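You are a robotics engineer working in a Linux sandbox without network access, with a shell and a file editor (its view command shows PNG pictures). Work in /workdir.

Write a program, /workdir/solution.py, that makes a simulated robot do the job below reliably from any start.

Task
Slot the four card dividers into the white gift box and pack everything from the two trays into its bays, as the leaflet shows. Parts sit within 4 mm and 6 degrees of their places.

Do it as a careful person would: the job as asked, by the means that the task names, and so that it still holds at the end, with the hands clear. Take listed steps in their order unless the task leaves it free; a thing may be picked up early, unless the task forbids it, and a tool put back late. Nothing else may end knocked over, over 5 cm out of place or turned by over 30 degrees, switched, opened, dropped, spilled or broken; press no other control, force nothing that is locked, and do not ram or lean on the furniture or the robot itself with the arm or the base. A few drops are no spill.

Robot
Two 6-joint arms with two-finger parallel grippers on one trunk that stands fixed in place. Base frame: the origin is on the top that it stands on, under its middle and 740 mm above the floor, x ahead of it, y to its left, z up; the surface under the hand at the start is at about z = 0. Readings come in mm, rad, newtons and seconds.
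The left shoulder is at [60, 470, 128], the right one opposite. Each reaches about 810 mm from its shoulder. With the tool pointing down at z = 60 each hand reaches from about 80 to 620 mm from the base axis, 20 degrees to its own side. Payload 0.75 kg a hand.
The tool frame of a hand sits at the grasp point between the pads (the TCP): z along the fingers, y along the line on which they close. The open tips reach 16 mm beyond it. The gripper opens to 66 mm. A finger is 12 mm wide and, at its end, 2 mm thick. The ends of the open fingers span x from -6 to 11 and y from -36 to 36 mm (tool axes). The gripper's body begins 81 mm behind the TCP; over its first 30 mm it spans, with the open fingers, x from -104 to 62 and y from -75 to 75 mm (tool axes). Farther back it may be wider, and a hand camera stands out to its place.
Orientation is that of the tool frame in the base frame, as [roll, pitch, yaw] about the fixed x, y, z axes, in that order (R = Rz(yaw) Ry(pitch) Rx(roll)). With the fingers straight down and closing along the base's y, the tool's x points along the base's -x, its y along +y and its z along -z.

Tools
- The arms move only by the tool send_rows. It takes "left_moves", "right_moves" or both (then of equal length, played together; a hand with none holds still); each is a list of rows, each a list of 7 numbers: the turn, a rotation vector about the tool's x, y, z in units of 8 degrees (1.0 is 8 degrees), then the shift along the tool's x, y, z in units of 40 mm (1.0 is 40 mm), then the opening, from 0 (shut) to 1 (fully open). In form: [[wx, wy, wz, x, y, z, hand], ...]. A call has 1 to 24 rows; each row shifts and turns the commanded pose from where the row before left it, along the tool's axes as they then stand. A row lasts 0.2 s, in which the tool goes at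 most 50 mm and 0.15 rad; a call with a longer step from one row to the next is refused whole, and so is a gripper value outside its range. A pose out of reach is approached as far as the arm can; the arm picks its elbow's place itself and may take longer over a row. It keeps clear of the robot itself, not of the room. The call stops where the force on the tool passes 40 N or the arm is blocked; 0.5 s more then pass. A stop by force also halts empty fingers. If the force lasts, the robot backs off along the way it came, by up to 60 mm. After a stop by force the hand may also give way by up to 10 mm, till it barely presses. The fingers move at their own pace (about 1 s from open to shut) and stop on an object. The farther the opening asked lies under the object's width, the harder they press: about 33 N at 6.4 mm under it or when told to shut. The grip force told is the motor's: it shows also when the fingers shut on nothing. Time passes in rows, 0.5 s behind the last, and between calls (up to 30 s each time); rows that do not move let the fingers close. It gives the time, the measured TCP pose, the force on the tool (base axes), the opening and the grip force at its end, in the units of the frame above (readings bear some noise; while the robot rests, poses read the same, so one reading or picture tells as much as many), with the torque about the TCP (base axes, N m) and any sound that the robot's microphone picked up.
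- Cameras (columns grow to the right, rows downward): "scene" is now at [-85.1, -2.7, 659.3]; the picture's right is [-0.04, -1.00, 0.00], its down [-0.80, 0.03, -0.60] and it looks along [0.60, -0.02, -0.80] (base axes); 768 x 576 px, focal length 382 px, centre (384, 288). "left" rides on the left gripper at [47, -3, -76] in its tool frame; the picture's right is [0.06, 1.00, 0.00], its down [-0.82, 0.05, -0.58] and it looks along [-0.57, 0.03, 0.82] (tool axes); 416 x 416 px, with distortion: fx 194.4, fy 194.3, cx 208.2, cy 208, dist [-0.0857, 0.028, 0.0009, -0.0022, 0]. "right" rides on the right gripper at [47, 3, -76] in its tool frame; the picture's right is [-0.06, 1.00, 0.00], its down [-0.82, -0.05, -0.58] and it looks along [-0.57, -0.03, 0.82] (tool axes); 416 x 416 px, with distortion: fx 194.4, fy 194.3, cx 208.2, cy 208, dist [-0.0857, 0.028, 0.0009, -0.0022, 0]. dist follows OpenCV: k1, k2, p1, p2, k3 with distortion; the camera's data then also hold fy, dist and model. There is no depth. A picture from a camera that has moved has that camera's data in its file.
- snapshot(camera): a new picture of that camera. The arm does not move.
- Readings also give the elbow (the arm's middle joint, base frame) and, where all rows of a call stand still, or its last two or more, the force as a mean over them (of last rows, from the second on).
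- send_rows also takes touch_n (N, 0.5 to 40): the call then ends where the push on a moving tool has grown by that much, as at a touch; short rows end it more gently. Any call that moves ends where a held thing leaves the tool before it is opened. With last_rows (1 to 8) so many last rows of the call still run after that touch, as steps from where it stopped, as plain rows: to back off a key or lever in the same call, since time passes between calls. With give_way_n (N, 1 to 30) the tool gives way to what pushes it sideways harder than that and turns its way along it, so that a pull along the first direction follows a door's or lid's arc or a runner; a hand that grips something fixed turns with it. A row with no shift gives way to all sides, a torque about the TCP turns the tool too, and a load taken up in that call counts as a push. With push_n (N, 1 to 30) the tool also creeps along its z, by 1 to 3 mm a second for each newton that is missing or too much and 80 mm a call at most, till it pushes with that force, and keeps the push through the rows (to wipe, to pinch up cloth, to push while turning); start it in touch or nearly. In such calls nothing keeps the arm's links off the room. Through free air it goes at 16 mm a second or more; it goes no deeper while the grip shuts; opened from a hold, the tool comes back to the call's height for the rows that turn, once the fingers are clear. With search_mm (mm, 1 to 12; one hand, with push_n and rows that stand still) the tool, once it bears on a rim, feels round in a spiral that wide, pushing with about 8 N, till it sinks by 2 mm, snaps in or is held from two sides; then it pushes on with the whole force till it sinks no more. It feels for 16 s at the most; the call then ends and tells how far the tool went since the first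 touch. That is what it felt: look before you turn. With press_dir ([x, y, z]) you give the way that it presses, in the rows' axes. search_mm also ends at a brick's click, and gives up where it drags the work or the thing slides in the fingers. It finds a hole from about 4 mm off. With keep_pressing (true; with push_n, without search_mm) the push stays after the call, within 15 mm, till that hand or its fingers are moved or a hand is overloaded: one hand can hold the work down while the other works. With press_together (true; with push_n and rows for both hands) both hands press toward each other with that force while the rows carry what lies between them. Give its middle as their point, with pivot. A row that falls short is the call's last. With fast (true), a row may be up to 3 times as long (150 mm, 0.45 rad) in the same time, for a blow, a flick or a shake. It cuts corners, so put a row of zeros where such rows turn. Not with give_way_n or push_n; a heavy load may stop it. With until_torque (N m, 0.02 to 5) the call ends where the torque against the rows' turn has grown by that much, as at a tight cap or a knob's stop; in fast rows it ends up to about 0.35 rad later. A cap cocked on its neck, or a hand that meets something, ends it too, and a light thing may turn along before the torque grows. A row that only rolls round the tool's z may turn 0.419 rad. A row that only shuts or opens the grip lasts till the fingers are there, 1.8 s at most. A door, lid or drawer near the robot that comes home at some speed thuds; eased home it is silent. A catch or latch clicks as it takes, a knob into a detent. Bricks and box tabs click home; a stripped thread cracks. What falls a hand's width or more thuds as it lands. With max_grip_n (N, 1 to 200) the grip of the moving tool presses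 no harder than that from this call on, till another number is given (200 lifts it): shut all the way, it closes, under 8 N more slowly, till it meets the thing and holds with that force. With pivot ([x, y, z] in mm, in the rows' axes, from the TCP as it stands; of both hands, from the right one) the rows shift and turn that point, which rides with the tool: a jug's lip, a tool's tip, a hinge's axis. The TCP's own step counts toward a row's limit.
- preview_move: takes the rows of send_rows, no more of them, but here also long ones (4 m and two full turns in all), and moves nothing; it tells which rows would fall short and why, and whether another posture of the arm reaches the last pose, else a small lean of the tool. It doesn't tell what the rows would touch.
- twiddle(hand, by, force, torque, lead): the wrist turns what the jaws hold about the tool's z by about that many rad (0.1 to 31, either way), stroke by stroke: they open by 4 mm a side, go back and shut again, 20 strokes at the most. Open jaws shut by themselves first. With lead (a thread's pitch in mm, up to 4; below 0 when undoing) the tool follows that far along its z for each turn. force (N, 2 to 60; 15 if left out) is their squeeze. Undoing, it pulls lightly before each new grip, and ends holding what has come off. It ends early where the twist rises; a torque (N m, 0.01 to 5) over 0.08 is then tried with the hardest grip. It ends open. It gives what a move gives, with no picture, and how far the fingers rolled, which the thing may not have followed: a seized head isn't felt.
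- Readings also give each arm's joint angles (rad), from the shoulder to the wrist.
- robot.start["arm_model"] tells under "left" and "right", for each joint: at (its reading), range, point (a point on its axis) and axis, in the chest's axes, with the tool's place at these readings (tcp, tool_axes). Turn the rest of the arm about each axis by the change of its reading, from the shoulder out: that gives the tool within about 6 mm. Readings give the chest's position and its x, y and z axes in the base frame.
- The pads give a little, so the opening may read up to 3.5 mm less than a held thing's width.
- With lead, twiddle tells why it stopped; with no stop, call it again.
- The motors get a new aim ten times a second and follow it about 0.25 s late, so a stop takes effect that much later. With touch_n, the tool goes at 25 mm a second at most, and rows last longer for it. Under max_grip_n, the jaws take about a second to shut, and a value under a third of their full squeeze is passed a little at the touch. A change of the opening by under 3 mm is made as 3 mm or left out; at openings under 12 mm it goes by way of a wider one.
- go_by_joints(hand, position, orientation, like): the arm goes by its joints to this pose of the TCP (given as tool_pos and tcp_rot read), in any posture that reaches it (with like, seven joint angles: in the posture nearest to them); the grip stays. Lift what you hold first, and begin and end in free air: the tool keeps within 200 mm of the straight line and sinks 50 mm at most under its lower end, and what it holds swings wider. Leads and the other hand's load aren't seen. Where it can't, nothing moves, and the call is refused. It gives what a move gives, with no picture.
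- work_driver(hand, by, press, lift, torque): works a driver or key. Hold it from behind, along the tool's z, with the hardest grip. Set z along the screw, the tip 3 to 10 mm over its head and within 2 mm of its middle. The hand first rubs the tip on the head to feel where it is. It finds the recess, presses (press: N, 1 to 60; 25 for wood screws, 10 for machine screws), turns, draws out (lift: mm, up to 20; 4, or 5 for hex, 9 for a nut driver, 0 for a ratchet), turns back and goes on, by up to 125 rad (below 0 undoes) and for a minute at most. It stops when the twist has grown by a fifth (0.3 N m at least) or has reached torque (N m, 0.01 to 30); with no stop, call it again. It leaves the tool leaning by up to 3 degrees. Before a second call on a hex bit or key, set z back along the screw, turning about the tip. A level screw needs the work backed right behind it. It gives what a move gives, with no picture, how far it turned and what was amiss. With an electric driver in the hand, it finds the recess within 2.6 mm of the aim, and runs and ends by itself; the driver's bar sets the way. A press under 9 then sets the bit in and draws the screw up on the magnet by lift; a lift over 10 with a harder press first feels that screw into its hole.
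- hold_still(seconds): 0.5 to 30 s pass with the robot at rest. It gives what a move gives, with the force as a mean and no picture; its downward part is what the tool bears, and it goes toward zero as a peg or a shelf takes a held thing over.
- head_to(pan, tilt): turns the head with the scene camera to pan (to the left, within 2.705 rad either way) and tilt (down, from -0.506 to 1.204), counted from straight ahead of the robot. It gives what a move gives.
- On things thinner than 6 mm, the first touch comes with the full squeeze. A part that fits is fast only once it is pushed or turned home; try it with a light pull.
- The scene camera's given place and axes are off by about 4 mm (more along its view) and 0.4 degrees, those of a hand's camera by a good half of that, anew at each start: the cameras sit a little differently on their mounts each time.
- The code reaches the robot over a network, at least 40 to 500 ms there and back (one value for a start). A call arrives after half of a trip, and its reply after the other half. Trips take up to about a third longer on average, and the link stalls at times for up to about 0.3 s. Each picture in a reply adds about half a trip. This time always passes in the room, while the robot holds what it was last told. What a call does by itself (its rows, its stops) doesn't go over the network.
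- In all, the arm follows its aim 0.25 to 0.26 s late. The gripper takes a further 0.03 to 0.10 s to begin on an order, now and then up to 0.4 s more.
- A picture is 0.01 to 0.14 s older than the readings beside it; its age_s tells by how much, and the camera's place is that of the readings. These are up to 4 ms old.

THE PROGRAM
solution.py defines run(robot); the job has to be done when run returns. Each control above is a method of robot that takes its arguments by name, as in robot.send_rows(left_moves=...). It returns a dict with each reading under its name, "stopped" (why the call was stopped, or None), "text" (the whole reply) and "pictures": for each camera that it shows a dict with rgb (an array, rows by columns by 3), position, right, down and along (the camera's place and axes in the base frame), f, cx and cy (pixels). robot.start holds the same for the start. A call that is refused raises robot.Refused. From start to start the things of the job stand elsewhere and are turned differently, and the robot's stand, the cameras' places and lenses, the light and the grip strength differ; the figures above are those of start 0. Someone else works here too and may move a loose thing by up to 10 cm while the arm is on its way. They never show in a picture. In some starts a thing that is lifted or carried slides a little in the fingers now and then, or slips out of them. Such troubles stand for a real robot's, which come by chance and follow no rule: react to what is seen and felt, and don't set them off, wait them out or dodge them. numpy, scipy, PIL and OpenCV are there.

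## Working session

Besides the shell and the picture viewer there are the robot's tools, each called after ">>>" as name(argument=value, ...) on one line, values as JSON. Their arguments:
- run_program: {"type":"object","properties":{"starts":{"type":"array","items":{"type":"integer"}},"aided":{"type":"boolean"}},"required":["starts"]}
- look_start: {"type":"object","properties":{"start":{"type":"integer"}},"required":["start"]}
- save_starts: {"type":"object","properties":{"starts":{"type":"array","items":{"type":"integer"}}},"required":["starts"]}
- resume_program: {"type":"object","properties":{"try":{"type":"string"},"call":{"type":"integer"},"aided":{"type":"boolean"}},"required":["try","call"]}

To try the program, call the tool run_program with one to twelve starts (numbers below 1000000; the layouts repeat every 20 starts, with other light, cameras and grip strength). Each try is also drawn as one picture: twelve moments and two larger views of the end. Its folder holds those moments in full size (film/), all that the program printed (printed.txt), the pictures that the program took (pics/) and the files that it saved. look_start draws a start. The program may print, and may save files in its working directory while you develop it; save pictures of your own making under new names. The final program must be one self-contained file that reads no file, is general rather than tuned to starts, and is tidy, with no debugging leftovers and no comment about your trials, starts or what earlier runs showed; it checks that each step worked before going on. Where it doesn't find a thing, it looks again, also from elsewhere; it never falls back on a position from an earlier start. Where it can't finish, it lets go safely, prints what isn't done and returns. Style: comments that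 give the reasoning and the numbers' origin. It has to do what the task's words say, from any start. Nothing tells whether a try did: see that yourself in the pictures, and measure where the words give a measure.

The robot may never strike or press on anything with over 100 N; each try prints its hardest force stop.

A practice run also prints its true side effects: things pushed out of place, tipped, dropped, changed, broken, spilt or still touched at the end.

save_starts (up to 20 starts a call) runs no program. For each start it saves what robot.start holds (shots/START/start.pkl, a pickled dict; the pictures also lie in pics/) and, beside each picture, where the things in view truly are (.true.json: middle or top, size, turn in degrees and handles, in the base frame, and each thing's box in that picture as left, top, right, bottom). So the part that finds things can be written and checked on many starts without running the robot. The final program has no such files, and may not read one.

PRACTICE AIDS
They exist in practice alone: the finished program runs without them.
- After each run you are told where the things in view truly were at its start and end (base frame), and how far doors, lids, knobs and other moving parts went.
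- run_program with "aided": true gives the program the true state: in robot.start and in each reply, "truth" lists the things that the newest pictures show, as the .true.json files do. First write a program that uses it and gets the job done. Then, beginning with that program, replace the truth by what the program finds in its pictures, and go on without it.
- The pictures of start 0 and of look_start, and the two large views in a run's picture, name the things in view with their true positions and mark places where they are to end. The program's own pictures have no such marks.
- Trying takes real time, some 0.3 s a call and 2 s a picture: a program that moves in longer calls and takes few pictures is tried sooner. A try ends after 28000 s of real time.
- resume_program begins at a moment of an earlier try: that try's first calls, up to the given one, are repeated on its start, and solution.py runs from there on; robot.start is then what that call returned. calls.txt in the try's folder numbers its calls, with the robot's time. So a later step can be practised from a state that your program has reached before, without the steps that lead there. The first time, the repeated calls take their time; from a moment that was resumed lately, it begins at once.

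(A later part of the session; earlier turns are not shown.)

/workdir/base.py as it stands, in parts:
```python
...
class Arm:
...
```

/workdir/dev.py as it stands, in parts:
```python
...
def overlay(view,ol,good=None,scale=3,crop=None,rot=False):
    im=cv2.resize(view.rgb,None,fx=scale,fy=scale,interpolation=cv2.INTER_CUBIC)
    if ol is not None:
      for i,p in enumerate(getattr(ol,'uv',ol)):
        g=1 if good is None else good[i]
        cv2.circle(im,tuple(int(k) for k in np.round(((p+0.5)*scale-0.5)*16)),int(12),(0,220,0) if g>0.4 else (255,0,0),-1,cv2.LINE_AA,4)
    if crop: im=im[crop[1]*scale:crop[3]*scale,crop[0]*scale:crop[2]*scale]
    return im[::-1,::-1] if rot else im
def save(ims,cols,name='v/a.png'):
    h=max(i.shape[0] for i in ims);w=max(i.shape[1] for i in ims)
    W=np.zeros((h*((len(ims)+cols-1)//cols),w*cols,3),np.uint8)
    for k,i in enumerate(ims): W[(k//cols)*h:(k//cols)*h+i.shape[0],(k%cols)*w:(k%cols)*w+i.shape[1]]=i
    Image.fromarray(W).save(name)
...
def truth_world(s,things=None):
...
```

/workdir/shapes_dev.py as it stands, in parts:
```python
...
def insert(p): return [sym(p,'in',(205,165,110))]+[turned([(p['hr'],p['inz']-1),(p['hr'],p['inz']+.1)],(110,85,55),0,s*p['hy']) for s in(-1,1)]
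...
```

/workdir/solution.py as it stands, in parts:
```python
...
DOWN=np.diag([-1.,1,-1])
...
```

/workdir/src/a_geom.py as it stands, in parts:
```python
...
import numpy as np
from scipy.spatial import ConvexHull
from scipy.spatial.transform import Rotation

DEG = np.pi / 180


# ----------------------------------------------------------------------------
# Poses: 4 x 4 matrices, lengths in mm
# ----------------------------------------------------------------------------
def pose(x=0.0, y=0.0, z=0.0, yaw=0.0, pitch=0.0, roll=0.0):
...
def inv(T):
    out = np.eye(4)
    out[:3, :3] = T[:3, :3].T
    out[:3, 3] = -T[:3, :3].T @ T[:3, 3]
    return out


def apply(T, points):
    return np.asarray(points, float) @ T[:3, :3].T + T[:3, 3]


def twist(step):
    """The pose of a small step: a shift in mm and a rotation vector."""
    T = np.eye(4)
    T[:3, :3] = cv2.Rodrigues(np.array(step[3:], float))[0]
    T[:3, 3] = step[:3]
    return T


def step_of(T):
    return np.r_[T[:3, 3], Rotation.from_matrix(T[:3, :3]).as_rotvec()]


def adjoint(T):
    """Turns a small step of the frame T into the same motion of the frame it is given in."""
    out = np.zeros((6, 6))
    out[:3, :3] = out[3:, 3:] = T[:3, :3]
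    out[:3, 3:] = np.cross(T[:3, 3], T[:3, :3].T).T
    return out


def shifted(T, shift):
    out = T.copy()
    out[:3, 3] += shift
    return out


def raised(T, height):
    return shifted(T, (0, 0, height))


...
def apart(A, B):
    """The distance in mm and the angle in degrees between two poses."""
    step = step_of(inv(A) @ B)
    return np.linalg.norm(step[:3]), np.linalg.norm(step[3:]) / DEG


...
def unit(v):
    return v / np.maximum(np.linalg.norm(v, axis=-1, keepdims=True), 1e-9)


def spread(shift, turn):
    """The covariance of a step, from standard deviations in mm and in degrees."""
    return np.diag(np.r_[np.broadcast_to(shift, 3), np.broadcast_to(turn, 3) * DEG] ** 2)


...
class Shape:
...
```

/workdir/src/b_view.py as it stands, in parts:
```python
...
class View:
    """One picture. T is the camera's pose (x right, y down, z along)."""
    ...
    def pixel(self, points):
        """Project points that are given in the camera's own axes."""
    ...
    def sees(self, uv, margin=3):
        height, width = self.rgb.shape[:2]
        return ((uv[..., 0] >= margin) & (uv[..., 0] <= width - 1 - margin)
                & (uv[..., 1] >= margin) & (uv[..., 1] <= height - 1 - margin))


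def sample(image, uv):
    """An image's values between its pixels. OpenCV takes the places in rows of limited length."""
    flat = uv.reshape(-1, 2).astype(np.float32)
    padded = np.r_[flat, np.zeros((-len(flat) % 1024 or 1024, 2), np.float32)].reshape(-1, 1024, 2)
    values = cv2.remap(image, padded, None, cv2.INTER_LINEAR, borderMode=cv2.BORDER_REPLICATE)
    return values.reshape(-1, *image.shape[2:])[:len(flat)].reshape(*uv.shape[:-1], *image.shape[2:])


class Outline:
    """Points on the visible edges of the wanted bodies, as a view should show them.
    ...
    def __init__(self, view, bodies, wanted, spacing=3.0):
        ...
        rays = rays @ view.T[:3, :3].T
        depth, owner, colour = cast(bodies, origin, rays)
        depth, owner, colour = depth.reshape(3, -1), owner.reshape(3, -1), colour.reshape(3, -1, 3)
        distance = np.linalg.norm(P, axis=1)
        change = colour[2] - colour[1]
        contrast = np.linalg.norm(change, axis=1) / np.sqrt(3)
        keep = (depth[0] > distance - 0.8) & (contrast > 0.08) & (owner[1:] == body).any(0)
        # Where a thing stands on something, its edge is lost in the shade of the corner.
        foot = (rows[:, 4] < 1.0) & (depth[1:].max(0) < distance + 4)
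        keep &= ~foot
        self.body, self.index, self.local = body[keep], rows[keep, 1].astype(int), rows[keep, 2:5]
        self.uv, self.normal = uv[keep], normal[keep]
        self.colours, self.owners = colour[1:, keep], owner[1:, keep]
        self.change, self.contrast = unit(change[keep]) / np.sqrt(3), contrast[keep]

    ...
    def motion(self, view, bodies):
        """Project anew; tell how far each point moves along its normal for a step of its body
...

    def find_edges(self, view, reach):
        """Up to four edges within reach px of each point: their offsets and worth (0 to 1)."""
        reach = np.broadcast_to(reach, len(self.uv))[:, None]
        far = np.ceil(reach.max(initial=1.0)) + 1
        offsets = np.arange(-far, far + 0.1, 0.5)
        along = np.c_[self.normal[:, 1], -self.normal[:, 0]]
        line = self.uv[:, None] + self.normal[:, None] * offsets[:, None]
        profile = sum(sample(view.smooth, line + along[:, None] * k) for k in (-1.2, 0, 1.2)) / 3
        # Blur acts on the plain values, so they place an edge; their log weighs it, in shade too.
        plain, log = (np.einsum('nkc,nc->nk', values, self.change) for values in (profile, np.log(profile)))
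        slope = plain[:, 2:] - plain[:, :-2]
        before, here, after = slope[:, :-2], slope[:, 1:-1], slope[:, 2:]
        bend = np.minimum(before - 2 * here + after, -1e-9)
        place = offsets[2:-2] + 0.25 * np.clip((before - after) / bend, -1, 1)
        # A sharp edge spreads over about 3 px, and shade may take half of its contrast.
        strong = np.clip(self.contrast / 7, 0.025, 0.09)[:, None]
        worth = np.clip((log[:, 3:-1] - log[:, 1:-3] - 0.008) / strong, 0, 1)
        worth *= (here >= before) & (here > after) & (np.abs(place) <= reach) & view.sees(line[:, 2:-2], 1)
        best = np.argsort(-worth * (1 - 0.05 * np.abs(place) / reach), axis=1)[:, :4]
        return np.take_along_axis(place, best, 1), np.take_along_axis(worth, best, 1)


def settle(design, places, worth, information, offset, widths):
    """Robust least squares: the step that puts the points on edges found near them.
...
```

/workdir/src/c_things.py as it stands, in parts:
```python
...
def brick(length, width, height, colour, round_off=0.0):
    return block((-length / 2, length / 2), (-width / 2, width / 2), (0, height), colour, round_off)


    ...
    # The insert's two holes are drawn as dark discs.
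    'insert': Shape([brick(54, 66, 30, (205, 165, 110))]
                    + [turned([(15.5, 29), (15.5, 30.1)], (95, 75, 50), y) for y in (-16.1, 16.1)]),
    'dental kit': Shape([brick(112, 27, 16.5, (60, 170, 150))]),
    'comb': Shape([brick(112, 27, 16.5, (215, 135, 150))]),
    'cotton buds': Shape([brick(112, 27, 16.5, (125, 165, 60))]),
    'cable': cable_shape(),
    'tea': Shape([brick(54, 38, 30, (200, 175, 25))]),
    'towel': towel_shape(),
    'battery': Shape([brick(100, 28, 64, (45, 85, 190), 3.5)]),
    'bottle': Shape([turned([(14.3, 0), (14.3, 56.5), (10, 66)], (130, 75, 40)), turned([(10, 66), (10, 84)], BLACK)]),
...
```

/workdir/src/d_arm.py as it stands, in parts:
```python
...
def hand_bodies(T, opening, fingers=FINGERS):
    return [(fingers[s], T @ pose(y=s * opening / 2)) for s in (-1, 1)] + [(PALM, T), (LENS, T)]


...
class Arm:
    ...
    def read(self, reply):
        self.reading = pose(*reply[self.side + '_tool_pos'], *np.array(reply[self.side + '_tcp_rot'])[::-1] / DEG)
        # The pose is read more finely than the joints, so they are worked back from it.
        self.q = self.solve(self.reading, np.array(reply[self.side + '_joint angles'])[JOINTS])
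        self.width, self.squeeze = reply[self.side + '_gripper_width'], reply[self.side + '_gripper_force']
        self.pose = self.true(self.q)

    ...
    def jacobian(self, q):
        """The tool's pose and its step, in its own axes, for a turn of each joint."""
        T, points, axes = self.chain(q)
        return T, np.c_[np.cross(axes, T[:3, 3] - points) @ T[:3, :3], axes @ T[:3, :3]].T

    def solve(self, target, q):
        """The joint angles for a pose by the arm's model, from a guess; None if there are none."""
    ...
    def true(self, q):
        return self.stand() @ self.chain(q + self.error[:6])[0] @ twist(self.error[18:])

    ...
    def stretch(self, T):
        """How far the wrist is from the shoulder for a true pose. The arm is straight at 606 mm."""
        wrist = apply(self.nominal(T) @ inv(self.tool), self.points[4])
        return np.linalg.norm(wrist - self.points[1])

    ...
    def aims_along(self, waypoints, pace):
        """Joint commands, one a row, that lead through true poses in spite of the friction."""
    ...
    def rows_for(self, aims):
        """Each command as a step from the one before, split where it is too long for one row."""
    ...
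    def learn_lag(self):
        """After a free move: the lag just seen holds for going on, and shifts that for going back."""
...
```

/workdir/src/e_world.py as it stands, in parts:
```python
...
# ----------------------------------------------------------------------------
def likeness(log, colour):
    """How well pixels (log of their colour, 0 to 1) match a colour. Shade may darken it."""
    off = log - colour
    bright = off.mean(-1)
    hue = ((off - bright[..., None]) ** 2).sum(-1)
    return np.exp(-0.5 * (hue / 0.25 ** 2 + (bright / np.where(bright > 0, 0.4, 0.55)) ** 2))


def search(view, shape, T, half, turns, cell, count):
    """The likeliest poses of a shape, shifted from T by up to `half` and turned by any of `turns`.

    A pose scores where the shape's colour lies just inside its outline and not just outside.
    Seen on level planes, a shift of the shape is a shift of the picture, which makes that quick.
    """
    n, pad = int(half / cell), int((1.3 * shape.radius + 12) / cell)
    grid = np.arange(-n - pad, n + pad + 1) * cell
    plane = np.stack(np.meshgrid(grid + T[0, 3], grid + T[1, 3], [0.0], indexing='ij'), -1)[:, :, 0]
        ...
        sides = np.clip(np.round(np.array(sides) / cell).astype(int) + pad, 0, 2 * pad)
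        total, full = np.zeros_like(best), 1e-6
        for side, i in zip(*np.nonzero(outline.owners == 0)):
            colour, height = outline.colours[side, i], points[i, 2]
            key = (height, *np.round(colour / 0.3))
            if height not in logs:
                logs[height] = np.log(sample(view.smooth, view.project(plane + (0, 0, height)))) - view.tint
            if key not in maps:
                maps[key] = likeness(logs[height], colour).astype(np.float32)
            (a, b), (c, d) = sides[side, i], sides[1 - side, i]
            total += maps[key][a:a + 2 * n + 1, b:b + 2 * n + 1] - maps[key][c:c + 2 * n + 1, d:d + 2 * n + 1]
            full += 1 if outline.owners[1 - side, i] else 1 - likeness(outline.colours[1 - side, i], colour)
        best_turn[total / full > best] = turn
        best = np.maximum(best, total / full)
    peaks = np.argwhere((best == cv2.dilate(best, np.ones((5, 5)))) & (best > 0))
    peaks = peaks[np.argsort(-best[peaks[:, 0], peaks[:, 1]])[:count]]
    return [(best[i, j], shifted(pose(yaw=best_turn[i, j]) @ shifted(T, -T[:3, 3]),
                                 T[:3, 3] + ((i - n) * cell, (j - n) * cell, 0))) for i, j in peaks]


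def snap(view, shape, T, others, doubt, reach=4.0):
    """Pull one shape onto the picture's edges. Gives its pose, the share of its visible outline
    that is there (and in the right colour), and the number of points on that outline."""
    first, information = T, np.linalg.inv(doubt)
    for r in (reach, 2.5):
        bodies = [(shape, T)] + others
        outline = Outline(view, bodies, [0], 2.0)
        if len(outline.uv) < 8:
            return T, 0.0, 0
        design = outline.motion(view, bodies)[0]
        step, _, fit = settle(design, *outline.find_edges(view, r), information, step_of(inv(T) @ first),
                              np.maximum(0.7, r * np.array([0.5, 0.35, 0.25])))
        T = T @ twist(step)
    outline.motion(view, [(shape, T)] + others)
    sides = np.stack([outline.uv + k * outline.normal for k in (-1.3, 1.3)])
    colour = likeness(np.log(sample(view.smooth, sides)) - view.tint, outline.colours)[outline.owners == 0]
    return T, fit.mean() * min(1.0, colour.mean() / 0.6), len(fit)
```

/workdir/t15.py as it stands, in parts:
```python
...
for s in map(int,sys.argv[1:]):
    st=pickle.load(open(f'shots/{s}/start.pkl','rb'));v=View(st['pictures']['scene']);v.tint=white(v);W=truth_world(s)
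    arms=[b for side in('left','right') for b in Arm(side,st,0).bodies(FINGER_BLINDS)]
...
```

View /workdir/v/a.png

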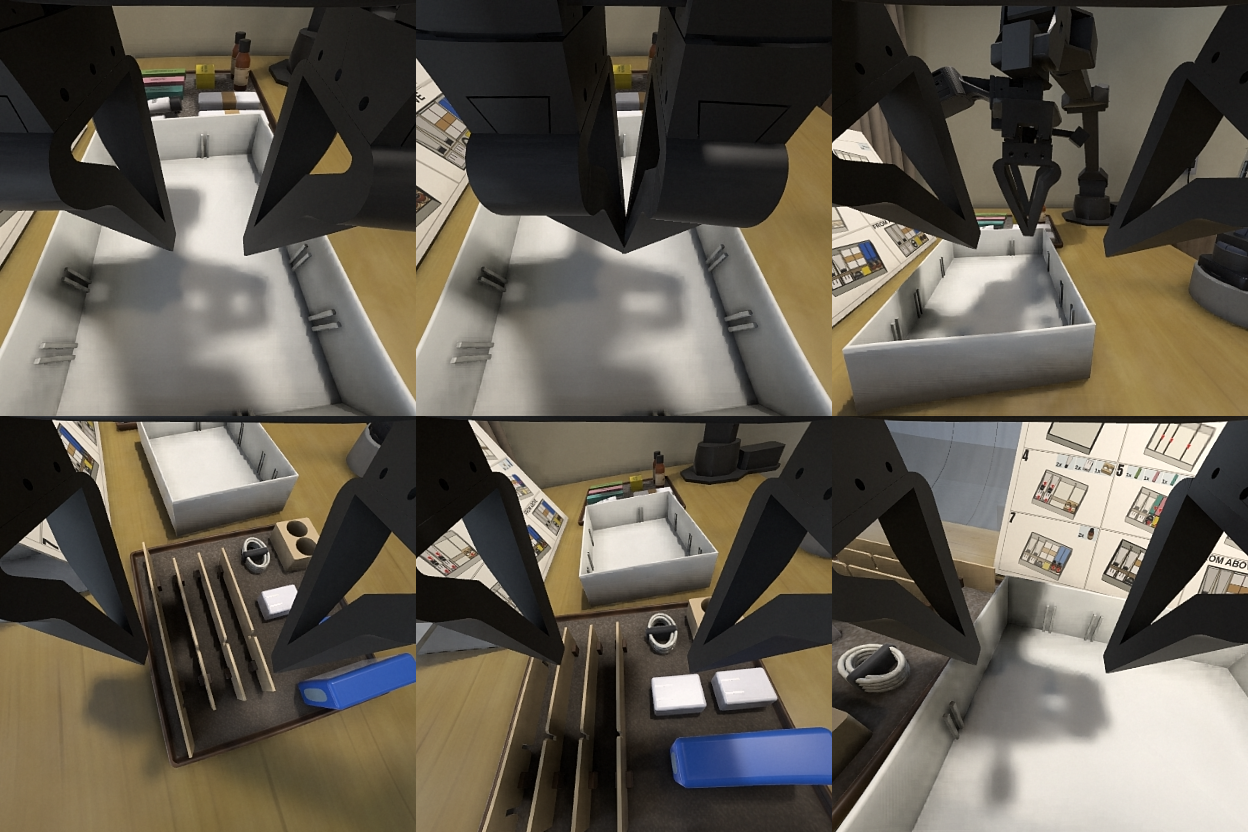

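```bash
cd /workdir && git mv 2>/dev/null; mv src/e_world.py src/e_find.py; cat > src/f_world.py <<'E'


# ----------------------------------------------------------------------------
# What is believed about the arms, the cameras and the things: one Kalman filter
# ----------------------------------------------------------------------------
class Thing:
    """`local` is its pose on its holder: an arm, the box, or None for the room."""

    def __init__(self, kind, T, at):
        self.kind, self.shape, self.at = kind, SHAPES[kind], at
        self.holder, self.local = None, T
        self.match, self.points = 1.0, 0  # how the last picture agreed, and on how many points
        self.lost = False

    @property
    def pose(self):
        return self.local if self.holder is None else self.holder.pose @ self.local

    @property
    def body(self):
        return self.shape, self.pose


SLACK = spread(0.6, 0.2)                    # what joint offsets leave unexplained of a hand's pose
STANDING = spread((5, 5, 0.2), (0.15, 0.15, 3))  # a thing that was just found on a level surface
HEAD = 48                                   # the scene camera's place in the state, after the arms'


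class World:
    def __init__(self, start):
        self.arms = [Arm('left', start, 0), Arm('right', start, 24)]
        self.head = View(start['pictures']['scene']).T
        self.things, self.tints = [], {}
        # The wrist joints carry most of the 2 to 6 degrees by which a hand is misread.
        arm = block_diag(np.diag((np.array([1.2, 1.2, 1.2, 4, 2.5, 3.5]) * DEG) ** 2),
                         spread(4, 0.8), spread(2.5, 0.25), SLACK)
        self.doubt = block_diag(arm, arm, spread((4, 4, 7), 0.45))
        for arm in self.arms:
            # All the same, the fingertips lie within some millimetres of their reading.
            self.learn(self.sway(arm)[:3], np.zeros(3), 7.0 ** 2 * np.eye(3))

    def add(self, kind, T):
        self.things.append(Thing(kind, T, len(self.doubt)))
        self.doubt = block_diag(self.doubt, STANDING)
        return self.things[-1]

    def of_kind(self, kind):
        return [thing for thing in self.things if thing.kind == kind]

    def bodies(self, *without):
        return [thing.body for thing in self.things if thing not in without and not thing.lost]

    def block(self, at):
        return np.eye(6, len(self.doubt), at)

    def sway(self, part):
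        """The step of an arm's tool or of a thing, in its own axes, for a step of the state."""
        if part is None:
            return np.zeros((6, len(self.doubt)))
        if isinstance(part, Thing):
            return self.block(part.at) + adjoint(inv(part.local)) @ self.sway(part.holder)
        return (part.jacobian(part.q + part.error[:6])[1] @ self.block(part.at)
                + adjoint(inv(part.pose) @ part.foot) @ self.block(part.at + 6) + self.block(part.at + 18))

    def camera(self, arm):
        """The pose and the sway of an arm's camera, or of the scene camera for None."""
        if arm is None:
            return self.head, self.block(HEAD)
        return arm.camera(), adjoint(inv(arm.mount)) @ self.sway(arm) + self.block(arm.at + 12)

    def shift(self, step):
        for arm in self.arms:
            arm.error += step[arm.at:arm.at + 24]
            arm.pose = arm.true(arm.q)
        self.head = self.head @ twist(step[HEAD:HEAD + 6])
        for thing in self.things:
            thing.local = thing.local @ twist(step[thing.at:thing.at + 6])

    def learn(self, design, news, noise):
        gain = np.linalg.solve(design @ self.doubt @ design.T + noise, design @ self.doubt).T
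        self.shift(gain @ news)
        self.doubt -= gain @ design @ self.doubt
        self.doubt = (self.doubt + self.doubt.T) / 2

    def loosen(self, at, doubt, keep=1.0):
        """Add doubt to six numbers of the state, and keep only a share of what was known of them."""
        self.doubt[at:at + 6] *= keep
        self.doubt[:, at:at + 6] *= keep
        self.doubt[at:at + 6, at:at + 6] += doubt

    def moved(self, arm, before):
        """An arm's slack belongs to a posture; it fades over about 150 mm or 40 degrees."""
        distance, angle = apart(before, arm.pose)
        keep = np.exp(-distance / 150 - angle / 40)
        self.loosen(arm.at + 18, (1 - keep ** 2) * SLACK, keep)
        arm.error[18:] *= keep
        arm.pose = arm.true(arm.q)

    def hand_over(self, thing, holder):
        """From now on the thing rides with another holder."""
        change, sway, T = np.eye(len(self.doubt)), self.sway(thing), thing.pose
        thing.holder, thing.local = holder, T if holder is None else inv(holder.pose) @ T
        change[thing.at:thing.at + 6] = sway - adjoint(inv(thing.local)) @ self.sway(holder)
        self.doubt = change @ self.doubt @ change.T

    def put(self, thing, holder, local, doubt):
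        """Believe a thing to be somewhere new, whatever was believed before."""
        thing.holder, thing.local, thing.lost = holder, local, False
        self.loosen(thing.at, doubt, 0.0)

    def view(self, picture, arm):
        view = View(picture)
        view.T, view.tint = self.camera(arm)[0], self.tints.get(arm, np.zeros(3))
        return view

    def blinds(self):
        return [body for arm in self.arms for body in arm.bodies(FINGER_BLINDS)]

    def rough_step(self, view, arm):
        """Where a camera's pose is much in doubt, try many poses and close in on the best ones."""
        bodies = self.bodies() + self.blinds()
        outline = Outline(view, bodies, range(len(self.bodies())), 9.0)
        points = apply(inv(view.T), outline.points(bodies))
        sway = self.camera(arm)[1]
        doubt = sway @ self.doubt @ sway.T + spread(3, 0.2)
        random, mean, cloud = np.random.default_rng(0), np.zeros(6), 1.5 * doubt
        for blur, count in ((4.0, 4000), (3.0, 1000), (2.0, 600), (1.3, 600)):
            log = np.log(cv2.GaussianBlur(view.smooth, (0, 0), blur / 2))
            steps = random.multivariate_normal(mean, cloud, count)
            turns = Rotation.from_rotvec(steps[:, 3:]).as_matrix()
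            uv = view.pixel((points - steps[:, None, :3]) @ turns)
            change = sample(log, uv + blur * outline.normal) - sample(log, uv - blur * outline.normal)
            score = np.clip((change * outline.change).sum(2) / np.maximum(outline.contrast, 0.3), -0.6, 0.6)
            score = (score * view.sees(uv)).mean(1) - 0.001 * (steps @ np.linalg.inv(doubt) * steps).sum(1)
            best = steps[np.argsort(-score)[:12]]
            mean, cloud = best[:4].mean(0), 1.5 * np.cov(best.T) + 0.03 * cloud
        return self.doubt @ sway.T @ np.linalg.solve(doubt, mean)

    def look(self, picture, arm, rough=False):
        """Fit all that is believed to the edges in one picture, and note how each thing agrees."""
        things = [thing for thing in self.things if not thing.lost]
        for thing in things:
            # No shape is exact, so many pictures must not add up to certainty.
            self.loosen(thing.at, spread((0.1, 0.1, 0.02), (0.02, 0.02, 0.05)))
        self.loosen(HEAD if arm is None else arm.at + 18, spread(0.1, 0.03))
        view, information, doubt = self.view(picture, arm), np.linalg.inv(self.doubt), self.doubt
        back = np.zeros(len(doubt))
        if rough:
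            back = -self.rough_step(view, arm)
            self.shift(-back)
        for limit in (9, 6, 4, 3) if rough else (12, 6, 3):
            view.T, camera_sway = self.camera(arm)
            bodies = self.bodies() + self.blinds()
            outline = Outline(view, bodies, range(len(things)))
            if len(outline.uv) < 10:
                break
            of_body, of_camera = outline.motion(view, bodies)
            design = of_camera @ camera_sway
            for number, thing in enumerate(things):
                design[outline.body == number] += of_body[outline.body == number] @ self.sway(thing)
            reach = np.clip(1.5 + 2.5 * np.sqrt((design @ self.doubt * design).sum(1)), 2, limit)
            widths = [np.maximum(0.7, reach * share) for share in (0.5, 0.4, 0.3, 0.22)]
            step, normal, fit = settle(design, *outline.find_edges(view, reach), information, back, widths)
            self.shift(step)
            back -= step
            doubt = np.linalg.inv(normal)
        self.doubt = (doubt + doubt.T) / 2
        view.T = self.camera(arm)[0]
        for thing in self.things:
            thing.match, thing.points = 0.0, 0
        if len(outline.uv) >= 10:
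            outline.motion(view, self.bodies() + self.blinds())
            off = outline.colour_errors(view)
            self.tints[arm] = view.tint + 0.5 * np.median(off[outline.colours.min(2) > np.log(50)], axis=0)
            for number, thing in enumerate(things):
                own = outline.body == number
                if own.any():
                    thing.match, thing.points = agreement(fit[own], off[outline.owners == number]), own.sum()
        view.outline, view.fit = outline, fit if len(outline.uv) >= 10 else None
        return view

    def align_fingers(self, picture, arm):
        """The open fingers' tips show how the camera sits on the hand."""
        at, view = arm.at + 12, View(picture)
        information, step = np.linalg.inv(spread(2.5, 0.25)), np.zeros(6)
        fingers = hand_bodies(pose(z=1000), OPEN)[:2]
        for reach in (12, 6, 3):
            view.T = pose(z=1000) @ arm.mount @ twist(step)
            outline = Outline(view, fingers, [0, 1], 1.5)
            outline.keep((outline.local[:, 2] > -20) & (outline.owners < 0).any(0))
            more, normal, fit = settle(outline.motion(view, fingers)[1], *outline.find_edges(view, reach),
                                       information, -step, np.maximum(0.7, reach * np.array([0.5, 0.35, 0.25])))
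            step += more
        if fit.mean() > 0.5:
            self.learn(self.block(at)[:3], (step - arm.error[12:18])[:3], np.linalg.inv(normal)[:3, :3] + 0.1 * np.eye(3))
        return step, fit.mean()
E
python3 - <<'E'
import re
p='/workdir/src/a_geom.py';s=open(p).read()
s=s.replace("from scipy.spatial import ConvexHull","from scipy.linalg import block_diag\nfrom scipy.spatial import ConvexHull")
s=s.replace('''DEG = np.pi / 180
''','''DEG = np.pi / 180


class Trouble(Exception):
    """A step did not work out; the text says which."""
''')
open(p,'w').write(s)
p='/workdir/src/b_view.py';s=open(p).read()
s=s.replace('''    def find_edges(self''','''    def colour_errors(self, view):
        """The log of the colours on both sides of each point, less that of the expected ones."""
        sides = np.stack([self.uv + k * self.normal for k in (-1.3, 1.3)])
        return np.log(sample(view.smooth, sides)) - view.tint - self.colours

    def find_edges(self''')
open(p,'w').write(s)
p='/workdir/src/e_find.py';s=open(p).read()
s=s.replace('''def likeness(log, colour):
    """How well pixels (log of their colour, 0 to 1) match a colour. Shade may darken it."""
    off = log - colour
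''','''def likeness(off):
    """How well a colour matches (0 to 1), from the error of its log. Shade may darken it."""
''')
s=s.replace("likeness(logs[height], colour)","likeness(logs[height] - colour)").replace("likeness(outline.colours[1 - side, i], colour)","likeness(outline.colours[1 - side, i] - colour)")
s=s.replace('''def search(view''','''def agreement(fit, colour_errors):
    """The share of a thing's outline that is there, less if it has the wrong colour."""
    return fit.mean() * min(1.0, likeness(colour_errors).mean() / 0.6)


def search(view''')
i=s.index("    sides = np.stack([outline.uv + k * outline.normal for k in (-1.3, 1.3)])")
s=s[:i]+"    return T, agreement(fit, outline.colour_errors(view)[outline.owners == 0]), len(fit)\n"
open(p,'w').write(s)
E
cat > t17.py <<'E'
from dev import *
s=int(sys.argv[1]);P=pickle.load(open(f'runs/008_start{s}/pics.pkl','rb'))
st=pickle.load(open(f'shots/{s}/start.pkl','rb'))
w=World(st)
for k,T in truth_world(s): w.add(k,T)
w.look(st['pictures']['scene'],None)
print('scene',' '.join('%s %.2f'%(t.kind[:4],t.match) for t in w.things), step_of(inv(View(st['pictures']['scene']).T)@w.head)*[1,1,1,57,57,57])
ims=[]
for arm in w.arms:
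    n=0
    for i,p in enumerate(P):
        if p['side']!=arm.side or p['tag']!='snap': continue
        for a in w.arms:
            b=a.pose;a.read(p['r']);w.moved(a,b)
        t0=time.time()
        if n<3: print('  fingers',w.align_fingers(p['pic'],arm))
        c0=arm.camera()
        v=w.look(p['pic'],arm,rough=n<3);d=step_of(inv(c0)@arm.camera())
        print(arm.side,i,'%.1fs'%(time.time()-t0),'n',len(v.fit),'fit %.2f'%v.fit.mean(),'innov %.1f mm %.2f deg'%(np.linalg.norm(d[:3]),np.linalg.norm(d[3:])/DEG),' '.join('%s %.1f'%(t.kind[:4],t.match) for t in w.things if t.points>25 and t.match<0.55))
        if n in(0,1,5): ims.append(overlay(v,v.outline,v.fit,1,rot=True))
        n+=1
        if n>=12:break
    print(arm.error[:6]/DEG,arm.error[6:18]*([1,1,1,57,57,57]*2),w.tints[arm])
for t,(k,T) in zip(w.things,truth_world(s)): print(k[:5],(step_of(inv(T)@t.pose)*[1,1,1,57,57,57]).round(1),end='; ')
save(ims,3)
E
rm -f v/a.png; python3 t17.py 7
```

```text
scene box 0.82 shor 0.55 shor 0.58 shor 0.87 long 0.92 tray 0.91 inse 0.94 bott 0.67 bott 0.72 batt 0.48 char 0.99 tube 0.93 batt 0.38 char 0.98 tube 0.92 cabl 0.72 tea 0.54 tray 0.85 dent 0.55 comb 0.93 cott 0.68 towe 0.74 towe 0.94 [ 2.52 -2.19 -2.63 -0.51  0.21  0.42]
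  fingers (array([ 2.2 ,  3.23, -0.93, -0.  ,  0.  , -0.  ]), np.float64(0.8536557733473046))
left 20 0.7s n 1189 fit 0.82 innov 6.0 mm 5.61 deg cabl 0.5
  fingers (array([ 2.23,  3.22, -0.86, -0.  ,  0.  , -0.  ]), np.float64(0.9792001329709347))
left 21 0.4s n 730 fit 0.78 innov 2.5 mm 0.19 deg batt 0.2
  fingers (array([ 2.2 ,  3.23, -0.84, -0.  ,  0.  , -0.  ]), np.float64(0.9299607485487796))
left 22 0.5s n 1218 fit 0.78 innov 1.1 mm 0.26 deg batt 0.4 batt 0.4
left 23 0.1s n 569 fit 0.80 innov 0.7 mm 0.32 deg batt 0.4 batt 0.2
left 24 0.1s n 1064 fit 0.79 innov 1.0 mm 0.34 deg batt 0.1 batt 0.2
left 25 0.1s n 1206 fit 0.77 innov 0.5 mm 0.19 deg batt 0.2
left 26 0.2s n 1199 fit 0.79 innov 0.8 mm 0.22 deg tray 0.2 batt 0.4 batt 0.4
left 27 0.1s n 741 fit 0.76 innov 0.9 mm 0.29 deg batt 0.2 batt 0.2 cabl 0.5
left 28 0.2s n 1355 fit 0.83 innov 0.4 mm 0.20 deg batt 0.4
left 29 0.3s n 1718 fit 0.84 innov 1.6 mm 0.16 deg batt 0.2 batt 0.1 dent 0.2
left 30 0.2s n 1363 fit 0.88 innov 0.6 mm 0.05 deg batt 0.4
left 31 0.2s n 1244 fit 0.78 innov 0.8 mm 0.31 deg batt 0.5 batt 0.3
[ 0.61 -0.31 -0.3  -2.77  2.22 -3.01] [ 4.26 -1.29 -1.19  0.16  0.56 -0.23  2.17  3.17 -0.68 -0.12 -0.14 -0.08] [-0.22 -0.19 -0.14]
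  fingers (array([-2.36,  1.23, -1.35,  0.  , -0.  ,  0.  ]), np.float64(0.8417326989886916))
right 46 0.4s n 642 fit 0.88 innov 1.7 mm 3.63 deg dent 0.3
  fingers (array([-2.26,  1.12, -1.04,  0.  , -0.  ,  0.  ]), np.float64(0.8052852956894487))
right 47 0.5s n 890 fit 0.79 innov 3.1 mm 0.81 deg 
  fingers (array([-2.2 ,  1.23, -1.25,  0.  , -0.  ,  0.  ]), np.float64(0.887798142307867))
right 48 0.4s n 956 fit 0.83 innov 0.8 mm 0.16 deg tea 0.5 dent 0.5
right 49 0.1s n 941 fit 0.80 innov 1.4 mm 0.28 deg box 0.1 bott 0.5 tea 0.5 dent 0.4
right 50 0.1s n 902 fit 0.83 innov 1.3 mm 0.30 deg bott 0.5 tea 0.3 dent 0.3
right 51 0.1s n 622 fit 0.84 innov 0.6 mm 0.03 deg dent 0.4
right 52 0.1s n 982 fit 0.82 innov 1.8 mm 0.34 deg tea 0.4 dent 0.3
right 53 0.1s n 853 fit 0.90 innov 0.1 mm 0.15 deg tea 0.5 dent 0.5
right 54 0.2s n 956 fit 0.83 innov 0.5 mm 0.15 deg tea 0.5 dent 0.4 towe 0.4
right 55 0.2s n 1012 fit 0.70 innov 2.1 mm 0.68 deg shor 0.5 shor 0.5 batt 0.2
right 56 0.2s n 1266 fit 0.72 innov 1.0 mm 0.23 deg tray 0.5 tray 0.5
right 57 0.2s n 755 fit 0.73 innov 1.7 mm 0.42 deg 
[ 0.72  0.43 -0.04 -3.1   0.77  2.09] [ 3.52  1.44 -1.72 -0.16 -0.78  0.14 -2.37  1.22 -1.05 -0.07  0.08  0.15] [-0.16 -0.14 -0.11]
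box [-0.6  0.4  0.1  0.1 -0.2  0.3]; short [-1.  -1.2 -0.  -0.2 -0.  -0.2]; short [-0.4 -1.4  0.  -0.  -0.  -0.2]; short [-0.9 -1.2  0.   0.2 -0.  -0.1]; long  [-0.1  0.5  0.4  0.   0.1 -0.1]; tray [-3.4  0.5 -0.1  0.3 -0.2 -0.1]; inser [-1.   1.   0.1 -0.1  0.  -0. ]; bottl [-1.3 -1.9 -0.1 -0.1  0.1  2.5]; bottl [-0.5 -1.5  0.1  0.  -0.3  0.9]; batte [-1.4  0.7 -0.1  0.2 -0.1 -0.1]; charg [-1.4  1.1  0.1  0.  -0.  -0.2]; tube [ 1.2 -0.4 -0.8 -0.  -0.  -0.3]; batte [-1.2  0.4 -0.2 -0.1 -0.1 -0.1]; charg [-1.2  1.  -0.  -0.  -0.  -0.2]; tube [ 0.8 -0.6 -1.   0.1  0.1 -0.3]; cable [ 1.1  1.8  0.1  0.   0.3 -0.3]; tea [-0.9  0.2 -0.3 -0.1  0.1 -0.4]; tray [-0.7  0.3  0.7 -0.4 -0.  -0.4]; denta [ 0.3 -0.6  0.2 -0.1 -0.  -0.5]; comb [-0.  -0.8  0.  -0.1  0.  -0.5]; cotto [-0.4 -0.8  0.1 -0.1 -0.1 -0.6]; towel [-0.4 -0.6  0.5  0.  -0.2 -0.4]; towel [-0.9 -0.9  0.2  0.  -0.1 -0.4]; 
```

```bash
cd /workdir && cat > t18.py <<'E'
from dev import *
s=7;P=pickle.load(open(f'runs/008_start{s}/pics.pkl','rb'))
st=pickle.load(open(f'shots/{s}/start.pkl','rb'))
w=World(st)
for k,T in truth_world(s): w.add(k,T)
w.look(st['pictures']['scene'],None)
ims=[];want={22:'battery',25:'battery',29:'battery',50:'tea',52:'dental kit',20:'cable'};cols={}
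for arm in w.arms:
    n=0
    for i,p in enumerate(P):
        if p['side']!=arm.side or p['tag']!='snap': continue
        for a in w.arms:
            b=a.pose;a.read(p['r']);w.moved(a,b)
        if n<3: w.align_fingers(p['pic'],arm)
        v=w.look(p['pic'],arm,rough=n<3);n+=1
        off=v.outline.colour_errors(v)
        for k,t in enumerate(w.things):
            m=(v.outline.owners==k)&(v.outline.colours.max(2)>np.log(55))
            cols.setdefault(t.kind,[]).append(off[m])
        if i in want:
            k=[j for j,t in enumerate(w.things) if t.kind==want[i]][-1];c=v.outline.uv[v.outline.body==k].mean(0).clip(70,346).astype(int)
            ims.append(overlay(v,v.outline,v.fit,3,crop=(c[0]-70,c[1]-70,c[0]+70,c[1]+70),rot=True))
for k,c in cols.items():
    c=np.vstack(c);print(k,len(c),np.median(c,0),'lik %.2f'%likeness(c).mean())
save(ims,3)
E
rm -f v/a.png; python3 t18.py
```

```text
box 21312 [ 0.07  0.04 -0.04] lik 0.77
short divider 12793 [-0.12 -0.07  0.  ] lik 0.76
long divider 5433 [-0.02  0.01  0.02] lik 0.83
tray 27512 [-0.01  0.04 -0.02] lik 0.66
insert 2762 [0.09 0.15 0.27] lik 0.72
bottle 683 [-0.11  0.03  0.11] lik 0.58
battery 2649 [ 0.43  0.16 -0.17] lik 0.28
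charger 1546 [0.06 0.02 0.01] lik 0.84
tube 3062 [-0.11 -0.13 -0.2 ] lik 0.77
cable 3852 [ 0.01 -0.04 -0.09] lik 0.76
tea 1133 [-0.14 -0.14  0.33] lik 0.28
dental kit 1605 [ 0.24 -0.3  -0.31] lik 0.20
comb 1476 [-0.18 -0.09 -0.2 ] lik 0.76
cotton buds 1090 [ 0.07 -0.04  0.31] lik 0.56
towel 5549 [-0.04 -0.02 -0.03] lik 0.74
```

View /workdir/v/a.png

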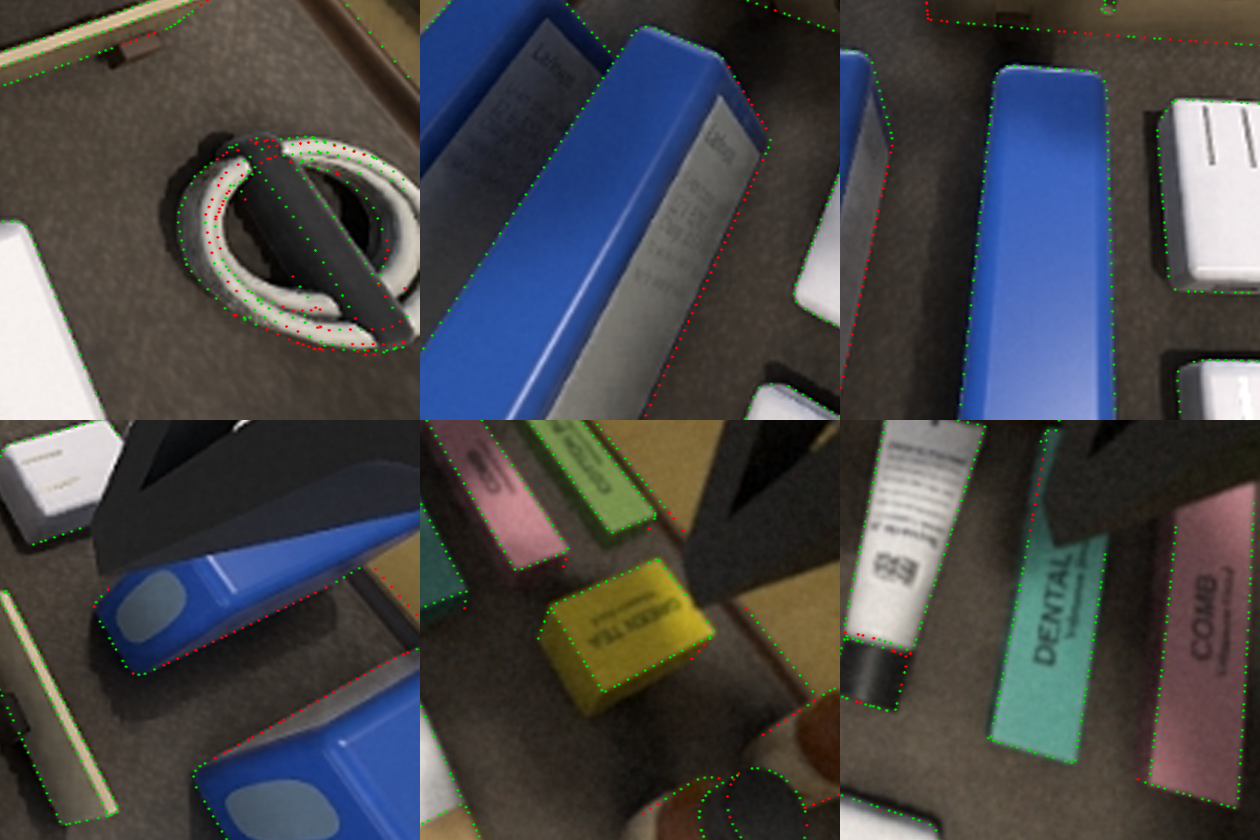

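```bash
cd /workdir && python3 - <<'E'
p='/workdir/src/e_find.py';s=open(p).read()
i=s.index('def likeness');j=s.index('def search(view')
s=s[:i]+'''def likeness(seen, colour):
    """How well colours match (0 to 1), from their logs. Shade and blur may darken and dull one."""
    bright = (seen - colour).mean(-1)
    seen, colour = seen - seen.mean(-1, keepdims=True), colour - colour.mean(-1, keepdims=True)
    vivid = np.clip((seen * colour).sum(-1) / ((colour ** 2).sum(-1) + 1e-6), 0.55, 1.25)
    hue = ((seen - vivid[..., None] * colour) ** 2).sum(-1)
    return np.exp(-0.5 * (hue / 0.2 ** 2 + (bright / np.where(bright > 0, 0.4, 0.55)) ** 2))


def agreement(view, outline, fit, number):
    """The share of a body's outline that is there, less if it has the wrong colour."""
    own = outline.owners == number
    colour = likeness(outline.seen(view)[own], outline.colours[own]).mean()
    return fit[outline.body == number].mean() * min(1.0, colour / 0.65)


'''+s[j:]
s=s.replace("likeness(logs[height] - colour)","likeness(logs[height], colour)").replace("likeness(outline.colours[1 - side, i] - colour)","likeness(outline.colours[1 - side, i], colour)")
s=s.replace("agreement(fit, outline.colour_errors(view)[outline.owners == 0])","agreement(view, outline, fit, 0)")
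open(p,'w').write(s)
p='/workdir/src/b_view.py';s=open(p).read()
i=s.index('    def colour_errors');j=s.index('    def find_edges')
s=s[:i]+'''    def seen(self, view):
        """The log of the colours that the picture has on both sides of each point."""
        return np.log(sample(view.smooth, np.stack([self.uv + k * self.normal for k in (-1.5, 1.5)]))) - view.tint

'''+s[j:]
s=s.replace("foot = (rows[:, 4] < 1.0) & (depth[1:].max(0) < distance + 4)","foot = (rows[:, 4] < 1.5) & (depth[1:].max(0) < distance + 5)")
open(p,'w').write(s)
p='/workdir/src/c_things.py';s=open(p).read()
s=s.replace("'battery': Shape([brick(100, 28, 64, (45, 85, 190), 3.5)]),","""'battery': Shape([brick(100, 28, 64, (55, 90, 175), 3.5),
                      block((-42, 42), (-14.05, -13), (6, 56), (150, 155, 155), spacing=100)]),  # its label""")
s=s.replace("(60, 170, 150)","(75, 150, 130)").replace("(200, 175, 25)","(190, 165, 35)").replace("(125, 165, 60)","(130, 165, 75)").replace("(205, 165, 110)","(205, 175, 130)")
open(p,'w').write(s)
p='/workdir/src/f_world.py';s=open(p).read()
i=s.index('        for limit in (9, 6');j=s.index('    def align_fingers')
s=s[:i]+'''        for thing in self.things:
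            thing.match, thing.points = 0.0, 0
        for limit in (9, 6, 4, 3) if rough else (12, 6, 3):
            view.T, camera_sway = self.camera(arm)
            bodies = self.bodies() + self.blinds()
            outline = Outline(view, bodies, range(len(things)))
            if len(outline.uv) < 10:
                return view
            of_body, of_camera = outline.motion(view, bodies)
            design = of_camera @ camera_sway
            for number, thing in enumerate(things):
                design[outline.body == number] += of_body[outline.body == number] @ self.sway(thing)
            reach = np.clip(1.5 + 2.5 * np.sqrt((design @ self.doubt * design).sum(1)), 2, limit)
            widths = [np.maximum(0.7, reach * share) for share in (0.5, 0.4, 0.3, 0.22)]
            step, normal, fit = settle(design, *outline.find_edges(view, reach), information, back, widths)
            self.shift(step)
            back -= step
        doubt = np.linalg.inv(normal)
        self.doubt = (doubt + doubt.T) / 2
        view.T, view.outline, view.fit = self.camera(arm)[0], outline, fit
        outline.motion(view, self.bodies() + self.blinds())
        light = outline.colours.min(2) > np.log(60)
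        if light.any():
            view.tint = view.tint + 0.7 * np.median((outline.seen(view) - outline.colours)[light], axis=0)
            self.tints[arm] = view.tint
        for number in np.unique(outline.body):
            things[number].match = agreement(view, outline, fit, number)
            things[number].points = (outline.body == number).sum()
        return view

'''+s[j:]
s=s.replace("view, information, doubt = self.view(picture, arm), np.linalg.inv(self.doubt), self.doubt\n        back = np.zeros(len(doubt))","view, information, back = self.view(picture, arm), np.linalg.inv(self.doubt), np.zeros(len(self.doubt))")
open(p,'w').write(s)
E
cat > src/g_rig.py <<'E'


# ----------------------------------------------------------------------------
# Moving and looking
# ----------------------------------------------------------------------------
FINGERTIPS = np.array([(x, y, TIP) for x in (-6, 9) for y in (-15, 15)], float)
CLEAR = 118.0  # the height at which things travel: 30 mm over the bottles, the tallest things here


class Rig:
    def __init__(self, robot):
        self.robot, self.world = robot, World(robot.start)
        self.arms = self.world.arms

    def other(self, arm):
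        return self.arms[arm is self.arms[0]]

    def held(self, arm):
        return next((thing for thing in self.world.things if thing.holder is arm), None)

    def read(self, reply):
        for arm in self.arms:
            before = arm.pose
            arm.read(reply)
            self.world.moved(arm, before)

    def anchor(self, arm):
        """Rows go on from the last command, which a stop leaves unknown. This gives a known one."""
        T = raised(arm.reading, 6)
        self.read(self.robot.go_by_joints(hand=arm.side, position=T[:3, 3].tolist(),
                                          orientation=Rotation.from_matrix(T[:3, :3]).as_euler('xyz').tolist(),
                                          like=np.insert(arm.q, 2, 0).tolist()))
        arm.aim = arm.solve(T, arm.q)
        arm.heading[:] = 0

    def send(self, arm, rows, **options):
        rows = [[*map(float, row), arm.opening / OPEN] for row in rows]
        for first in range(0, len(rows), 24):
            reply = self.robot.send_rows(**{arm.side + '_moves': rows[first:first + 24]}, **options)
            self.read(reply)
            if reply['stopped']:
                self.anchor(arm)
                raise Trouble('the %s arm was stopped: %s' % (arm.side, reply['stopped']))

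    def move(self, arm, waypoints, pace=40.0):
        """Through true poses, at a pace in mm a row. Still rows at the end let the joints come to rest."""
        self.send(arm, arm.rows_for(arm.aims_along(waypoints, pace)) + [[0] * 6] * 3)
        arm.learn_lag()

    def miss(self, arm, T):
        """The offsets from their goal of the held thing's corners, or else of the fingertips."""
        thing = self.held(arm)
        points = FINGERTIPS if thing is None else apply(thing.local, thing.shape.corners)
        return apply(arm.pose, points) - apply(T, points)

    def hit(self, arm, T, tolerance):
        """Correct until the hand is at a pose within a tolerance in mm."""
        for _ in range(4):
            if np.linalg.norm(self.miss(arm, T), axis=1).max() < tolerance:
                break
            self.move(arm, [T])

    def fingers(self, arm, opening, force=None):
        arm.opening = min(opening, OPEN)
        self.send(arm, [[0] * 6] * 2, **({} if force is None else {'max_grip_n': force}))

    def lowest(self, arm, T):
        """The height of the lowest point of a hand and its load at a pose."""
        thing = self.held(arm)
        points = FINGERTIPS if thing is None else np.r_[FINGERTIPS, apply(thing.local, thing.shape.corners)]
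        return apply(T, points)[:, 2].min()

    def travel(self, arm, T):
        """Up, across at a clear height, and down to a pose."""
        ends = [raised(X, max(0.0, CLEAR - self.lowest(arm, X))) for X in (arm.pose, T)]
        self.move(arm, [within_reach(arm, X) for X in ends] + [T])

    def park(self, arm):
        """Beside its tray, where the hand hides nothing from the scene camera."""
        T = pose(300, arm.sign * 500, 230) @ DOWN
        if apart(arm.pose, T)[0] > 30:
            self.travel(arm, T)

    def picture(self, arm):
        name = 'scene' if arm is None else arm.side
        return self.robot.snapshot(camera=name)['pictures'][name]

    def look(self, arm, rough=False):
        return self.world.look(self.picture(arm), arm, rough)


def within_reach(arm, T):
    """A pose, drawn in toward the shoulder as far as needed."""
    inward = unit(np.r_[arm.points[1, :2] - T[:2, 3], 0])
    while arm.stretch(T) > 588 and np.linalg.norm(arm.points[1, :2] - T[:2, 3]) > 100:
        T = shifted(T, 3 * inward)
    return T
E
cat > build.py <<'E'
import sys,glob
src=''.join(open(f).read() for f in sorted(glob.glob('/workdir/src/[a-z]_*.py')))
for f in sys.argv[1:]: src+='\n\n'+open(f).read()
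open('/workdir/solution.py','w').write(src)
compile(src,'solution.py','exec')
E
cat > x1.py <<'E'
import pickle
def run(robot):
    rig=Rig(robot);out={'start':{k:v for k,v in robot.start.items()}}
    for arm in rig.arms:
        rig.anchor(arm);rig.park(arm)
    r=robot.hold_still(seconds=0.5)
    out['r']={k:v for k,v in r.items()};out['pic']=rig.picture(None)
    pickle.dump(out,open('park.pkl','wb'))
E
python3 build.py x1.py; python3 t17.py 7 | cut -c1-200 | head -20
```

```text
scene box 0.82 shor 0.75 shor 0.82 shor 0.87 long 0.92 tray 0.90 inse 0.94 bott 0.68 bott 0.68 batt 0.94 char 0.99 tube 0.93 batt 0.84 char 0.98 tube 0.92 cabl 0.67 tea 0.93 tray 0.84 dent 0.92 comb 0
  fingers (array([ 2.2 ,  3.23, -0.93, -0.  ,  0.  , -0.  ]), np.float64(0.8536557733473046))
left 20 0.7s n 989 fit 0.83 innov 6.5 mm 5.62 deg cabl 0.5
  fingers (array([ 2.23,  3.22, -0.86, -0.  ,  0.  , -0.  ]), np.float64(0.9792001329709347))
left 21 0.4s n 584 fit 0.87 innov 1.9 mm 0.18 deg 
  fingers (array([ 2.2 ,  3.23, -0.84, -0.  ,  0.  , -0.  ]), np.float64(0.9299607485487796))
left 22 0.8s n 1053 fit 0.80 innov 1.1 mm 0.14 deg 
left 23 0.1s n 536 fit 0.82 innov 0.6 mm 0.30 deg 
left 24 0.1s n 890 fit 0.81 innov 1.1 mm 0.34 deg cabl 0.5
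left 25 0.1s n 1060 fit 0.83 innov 0.3 mm 0.12 deg 
left 26 0.1s n 1089 fit 0.84 innov 1.0 mm 0.25 deg tray 0.3
left 27 0.1s n 670 fit 0.84 innov 1.1 mm 0.33 deg cabl 0.5
left 28 0.2s n 1229 fit 0.86 innov 0.5 mm 0.22 deg 
left 29 0.2s n 1504 fit 0.86 innov 1.8 mm 0.21 deg batt 0.3
left 30 0.2s n 1204 fit 0.90 innov 0.6 mm 0.05 deg 
left 31 0.2s n 1102 fit 0.81 innov 0.9 mm 0.30 deg 
[ 0.6  -0.3  -0.35 -2.75  2.21 -3.02] [ 4.   -0.96 -0.67  0.21  0.62 -0.24  2.17  3.2  -0.72 -0.09 -0.14 -0.08] [-0.17 -0.15 -0.09]
  fingers (array([-2.36,  1.23, -1.35,  0.  , -0.  ,  0.  ]), np.float64(0.8417326989886916))
right 46 0.6s n 644 fit 0.88 innov 1.8 mm 3.63 deg 
  fingers (array([-2.26,  1.12, -1.04,  0.  , -0.  ,  0.  ]), np.float64(0.8052852956894487))
```

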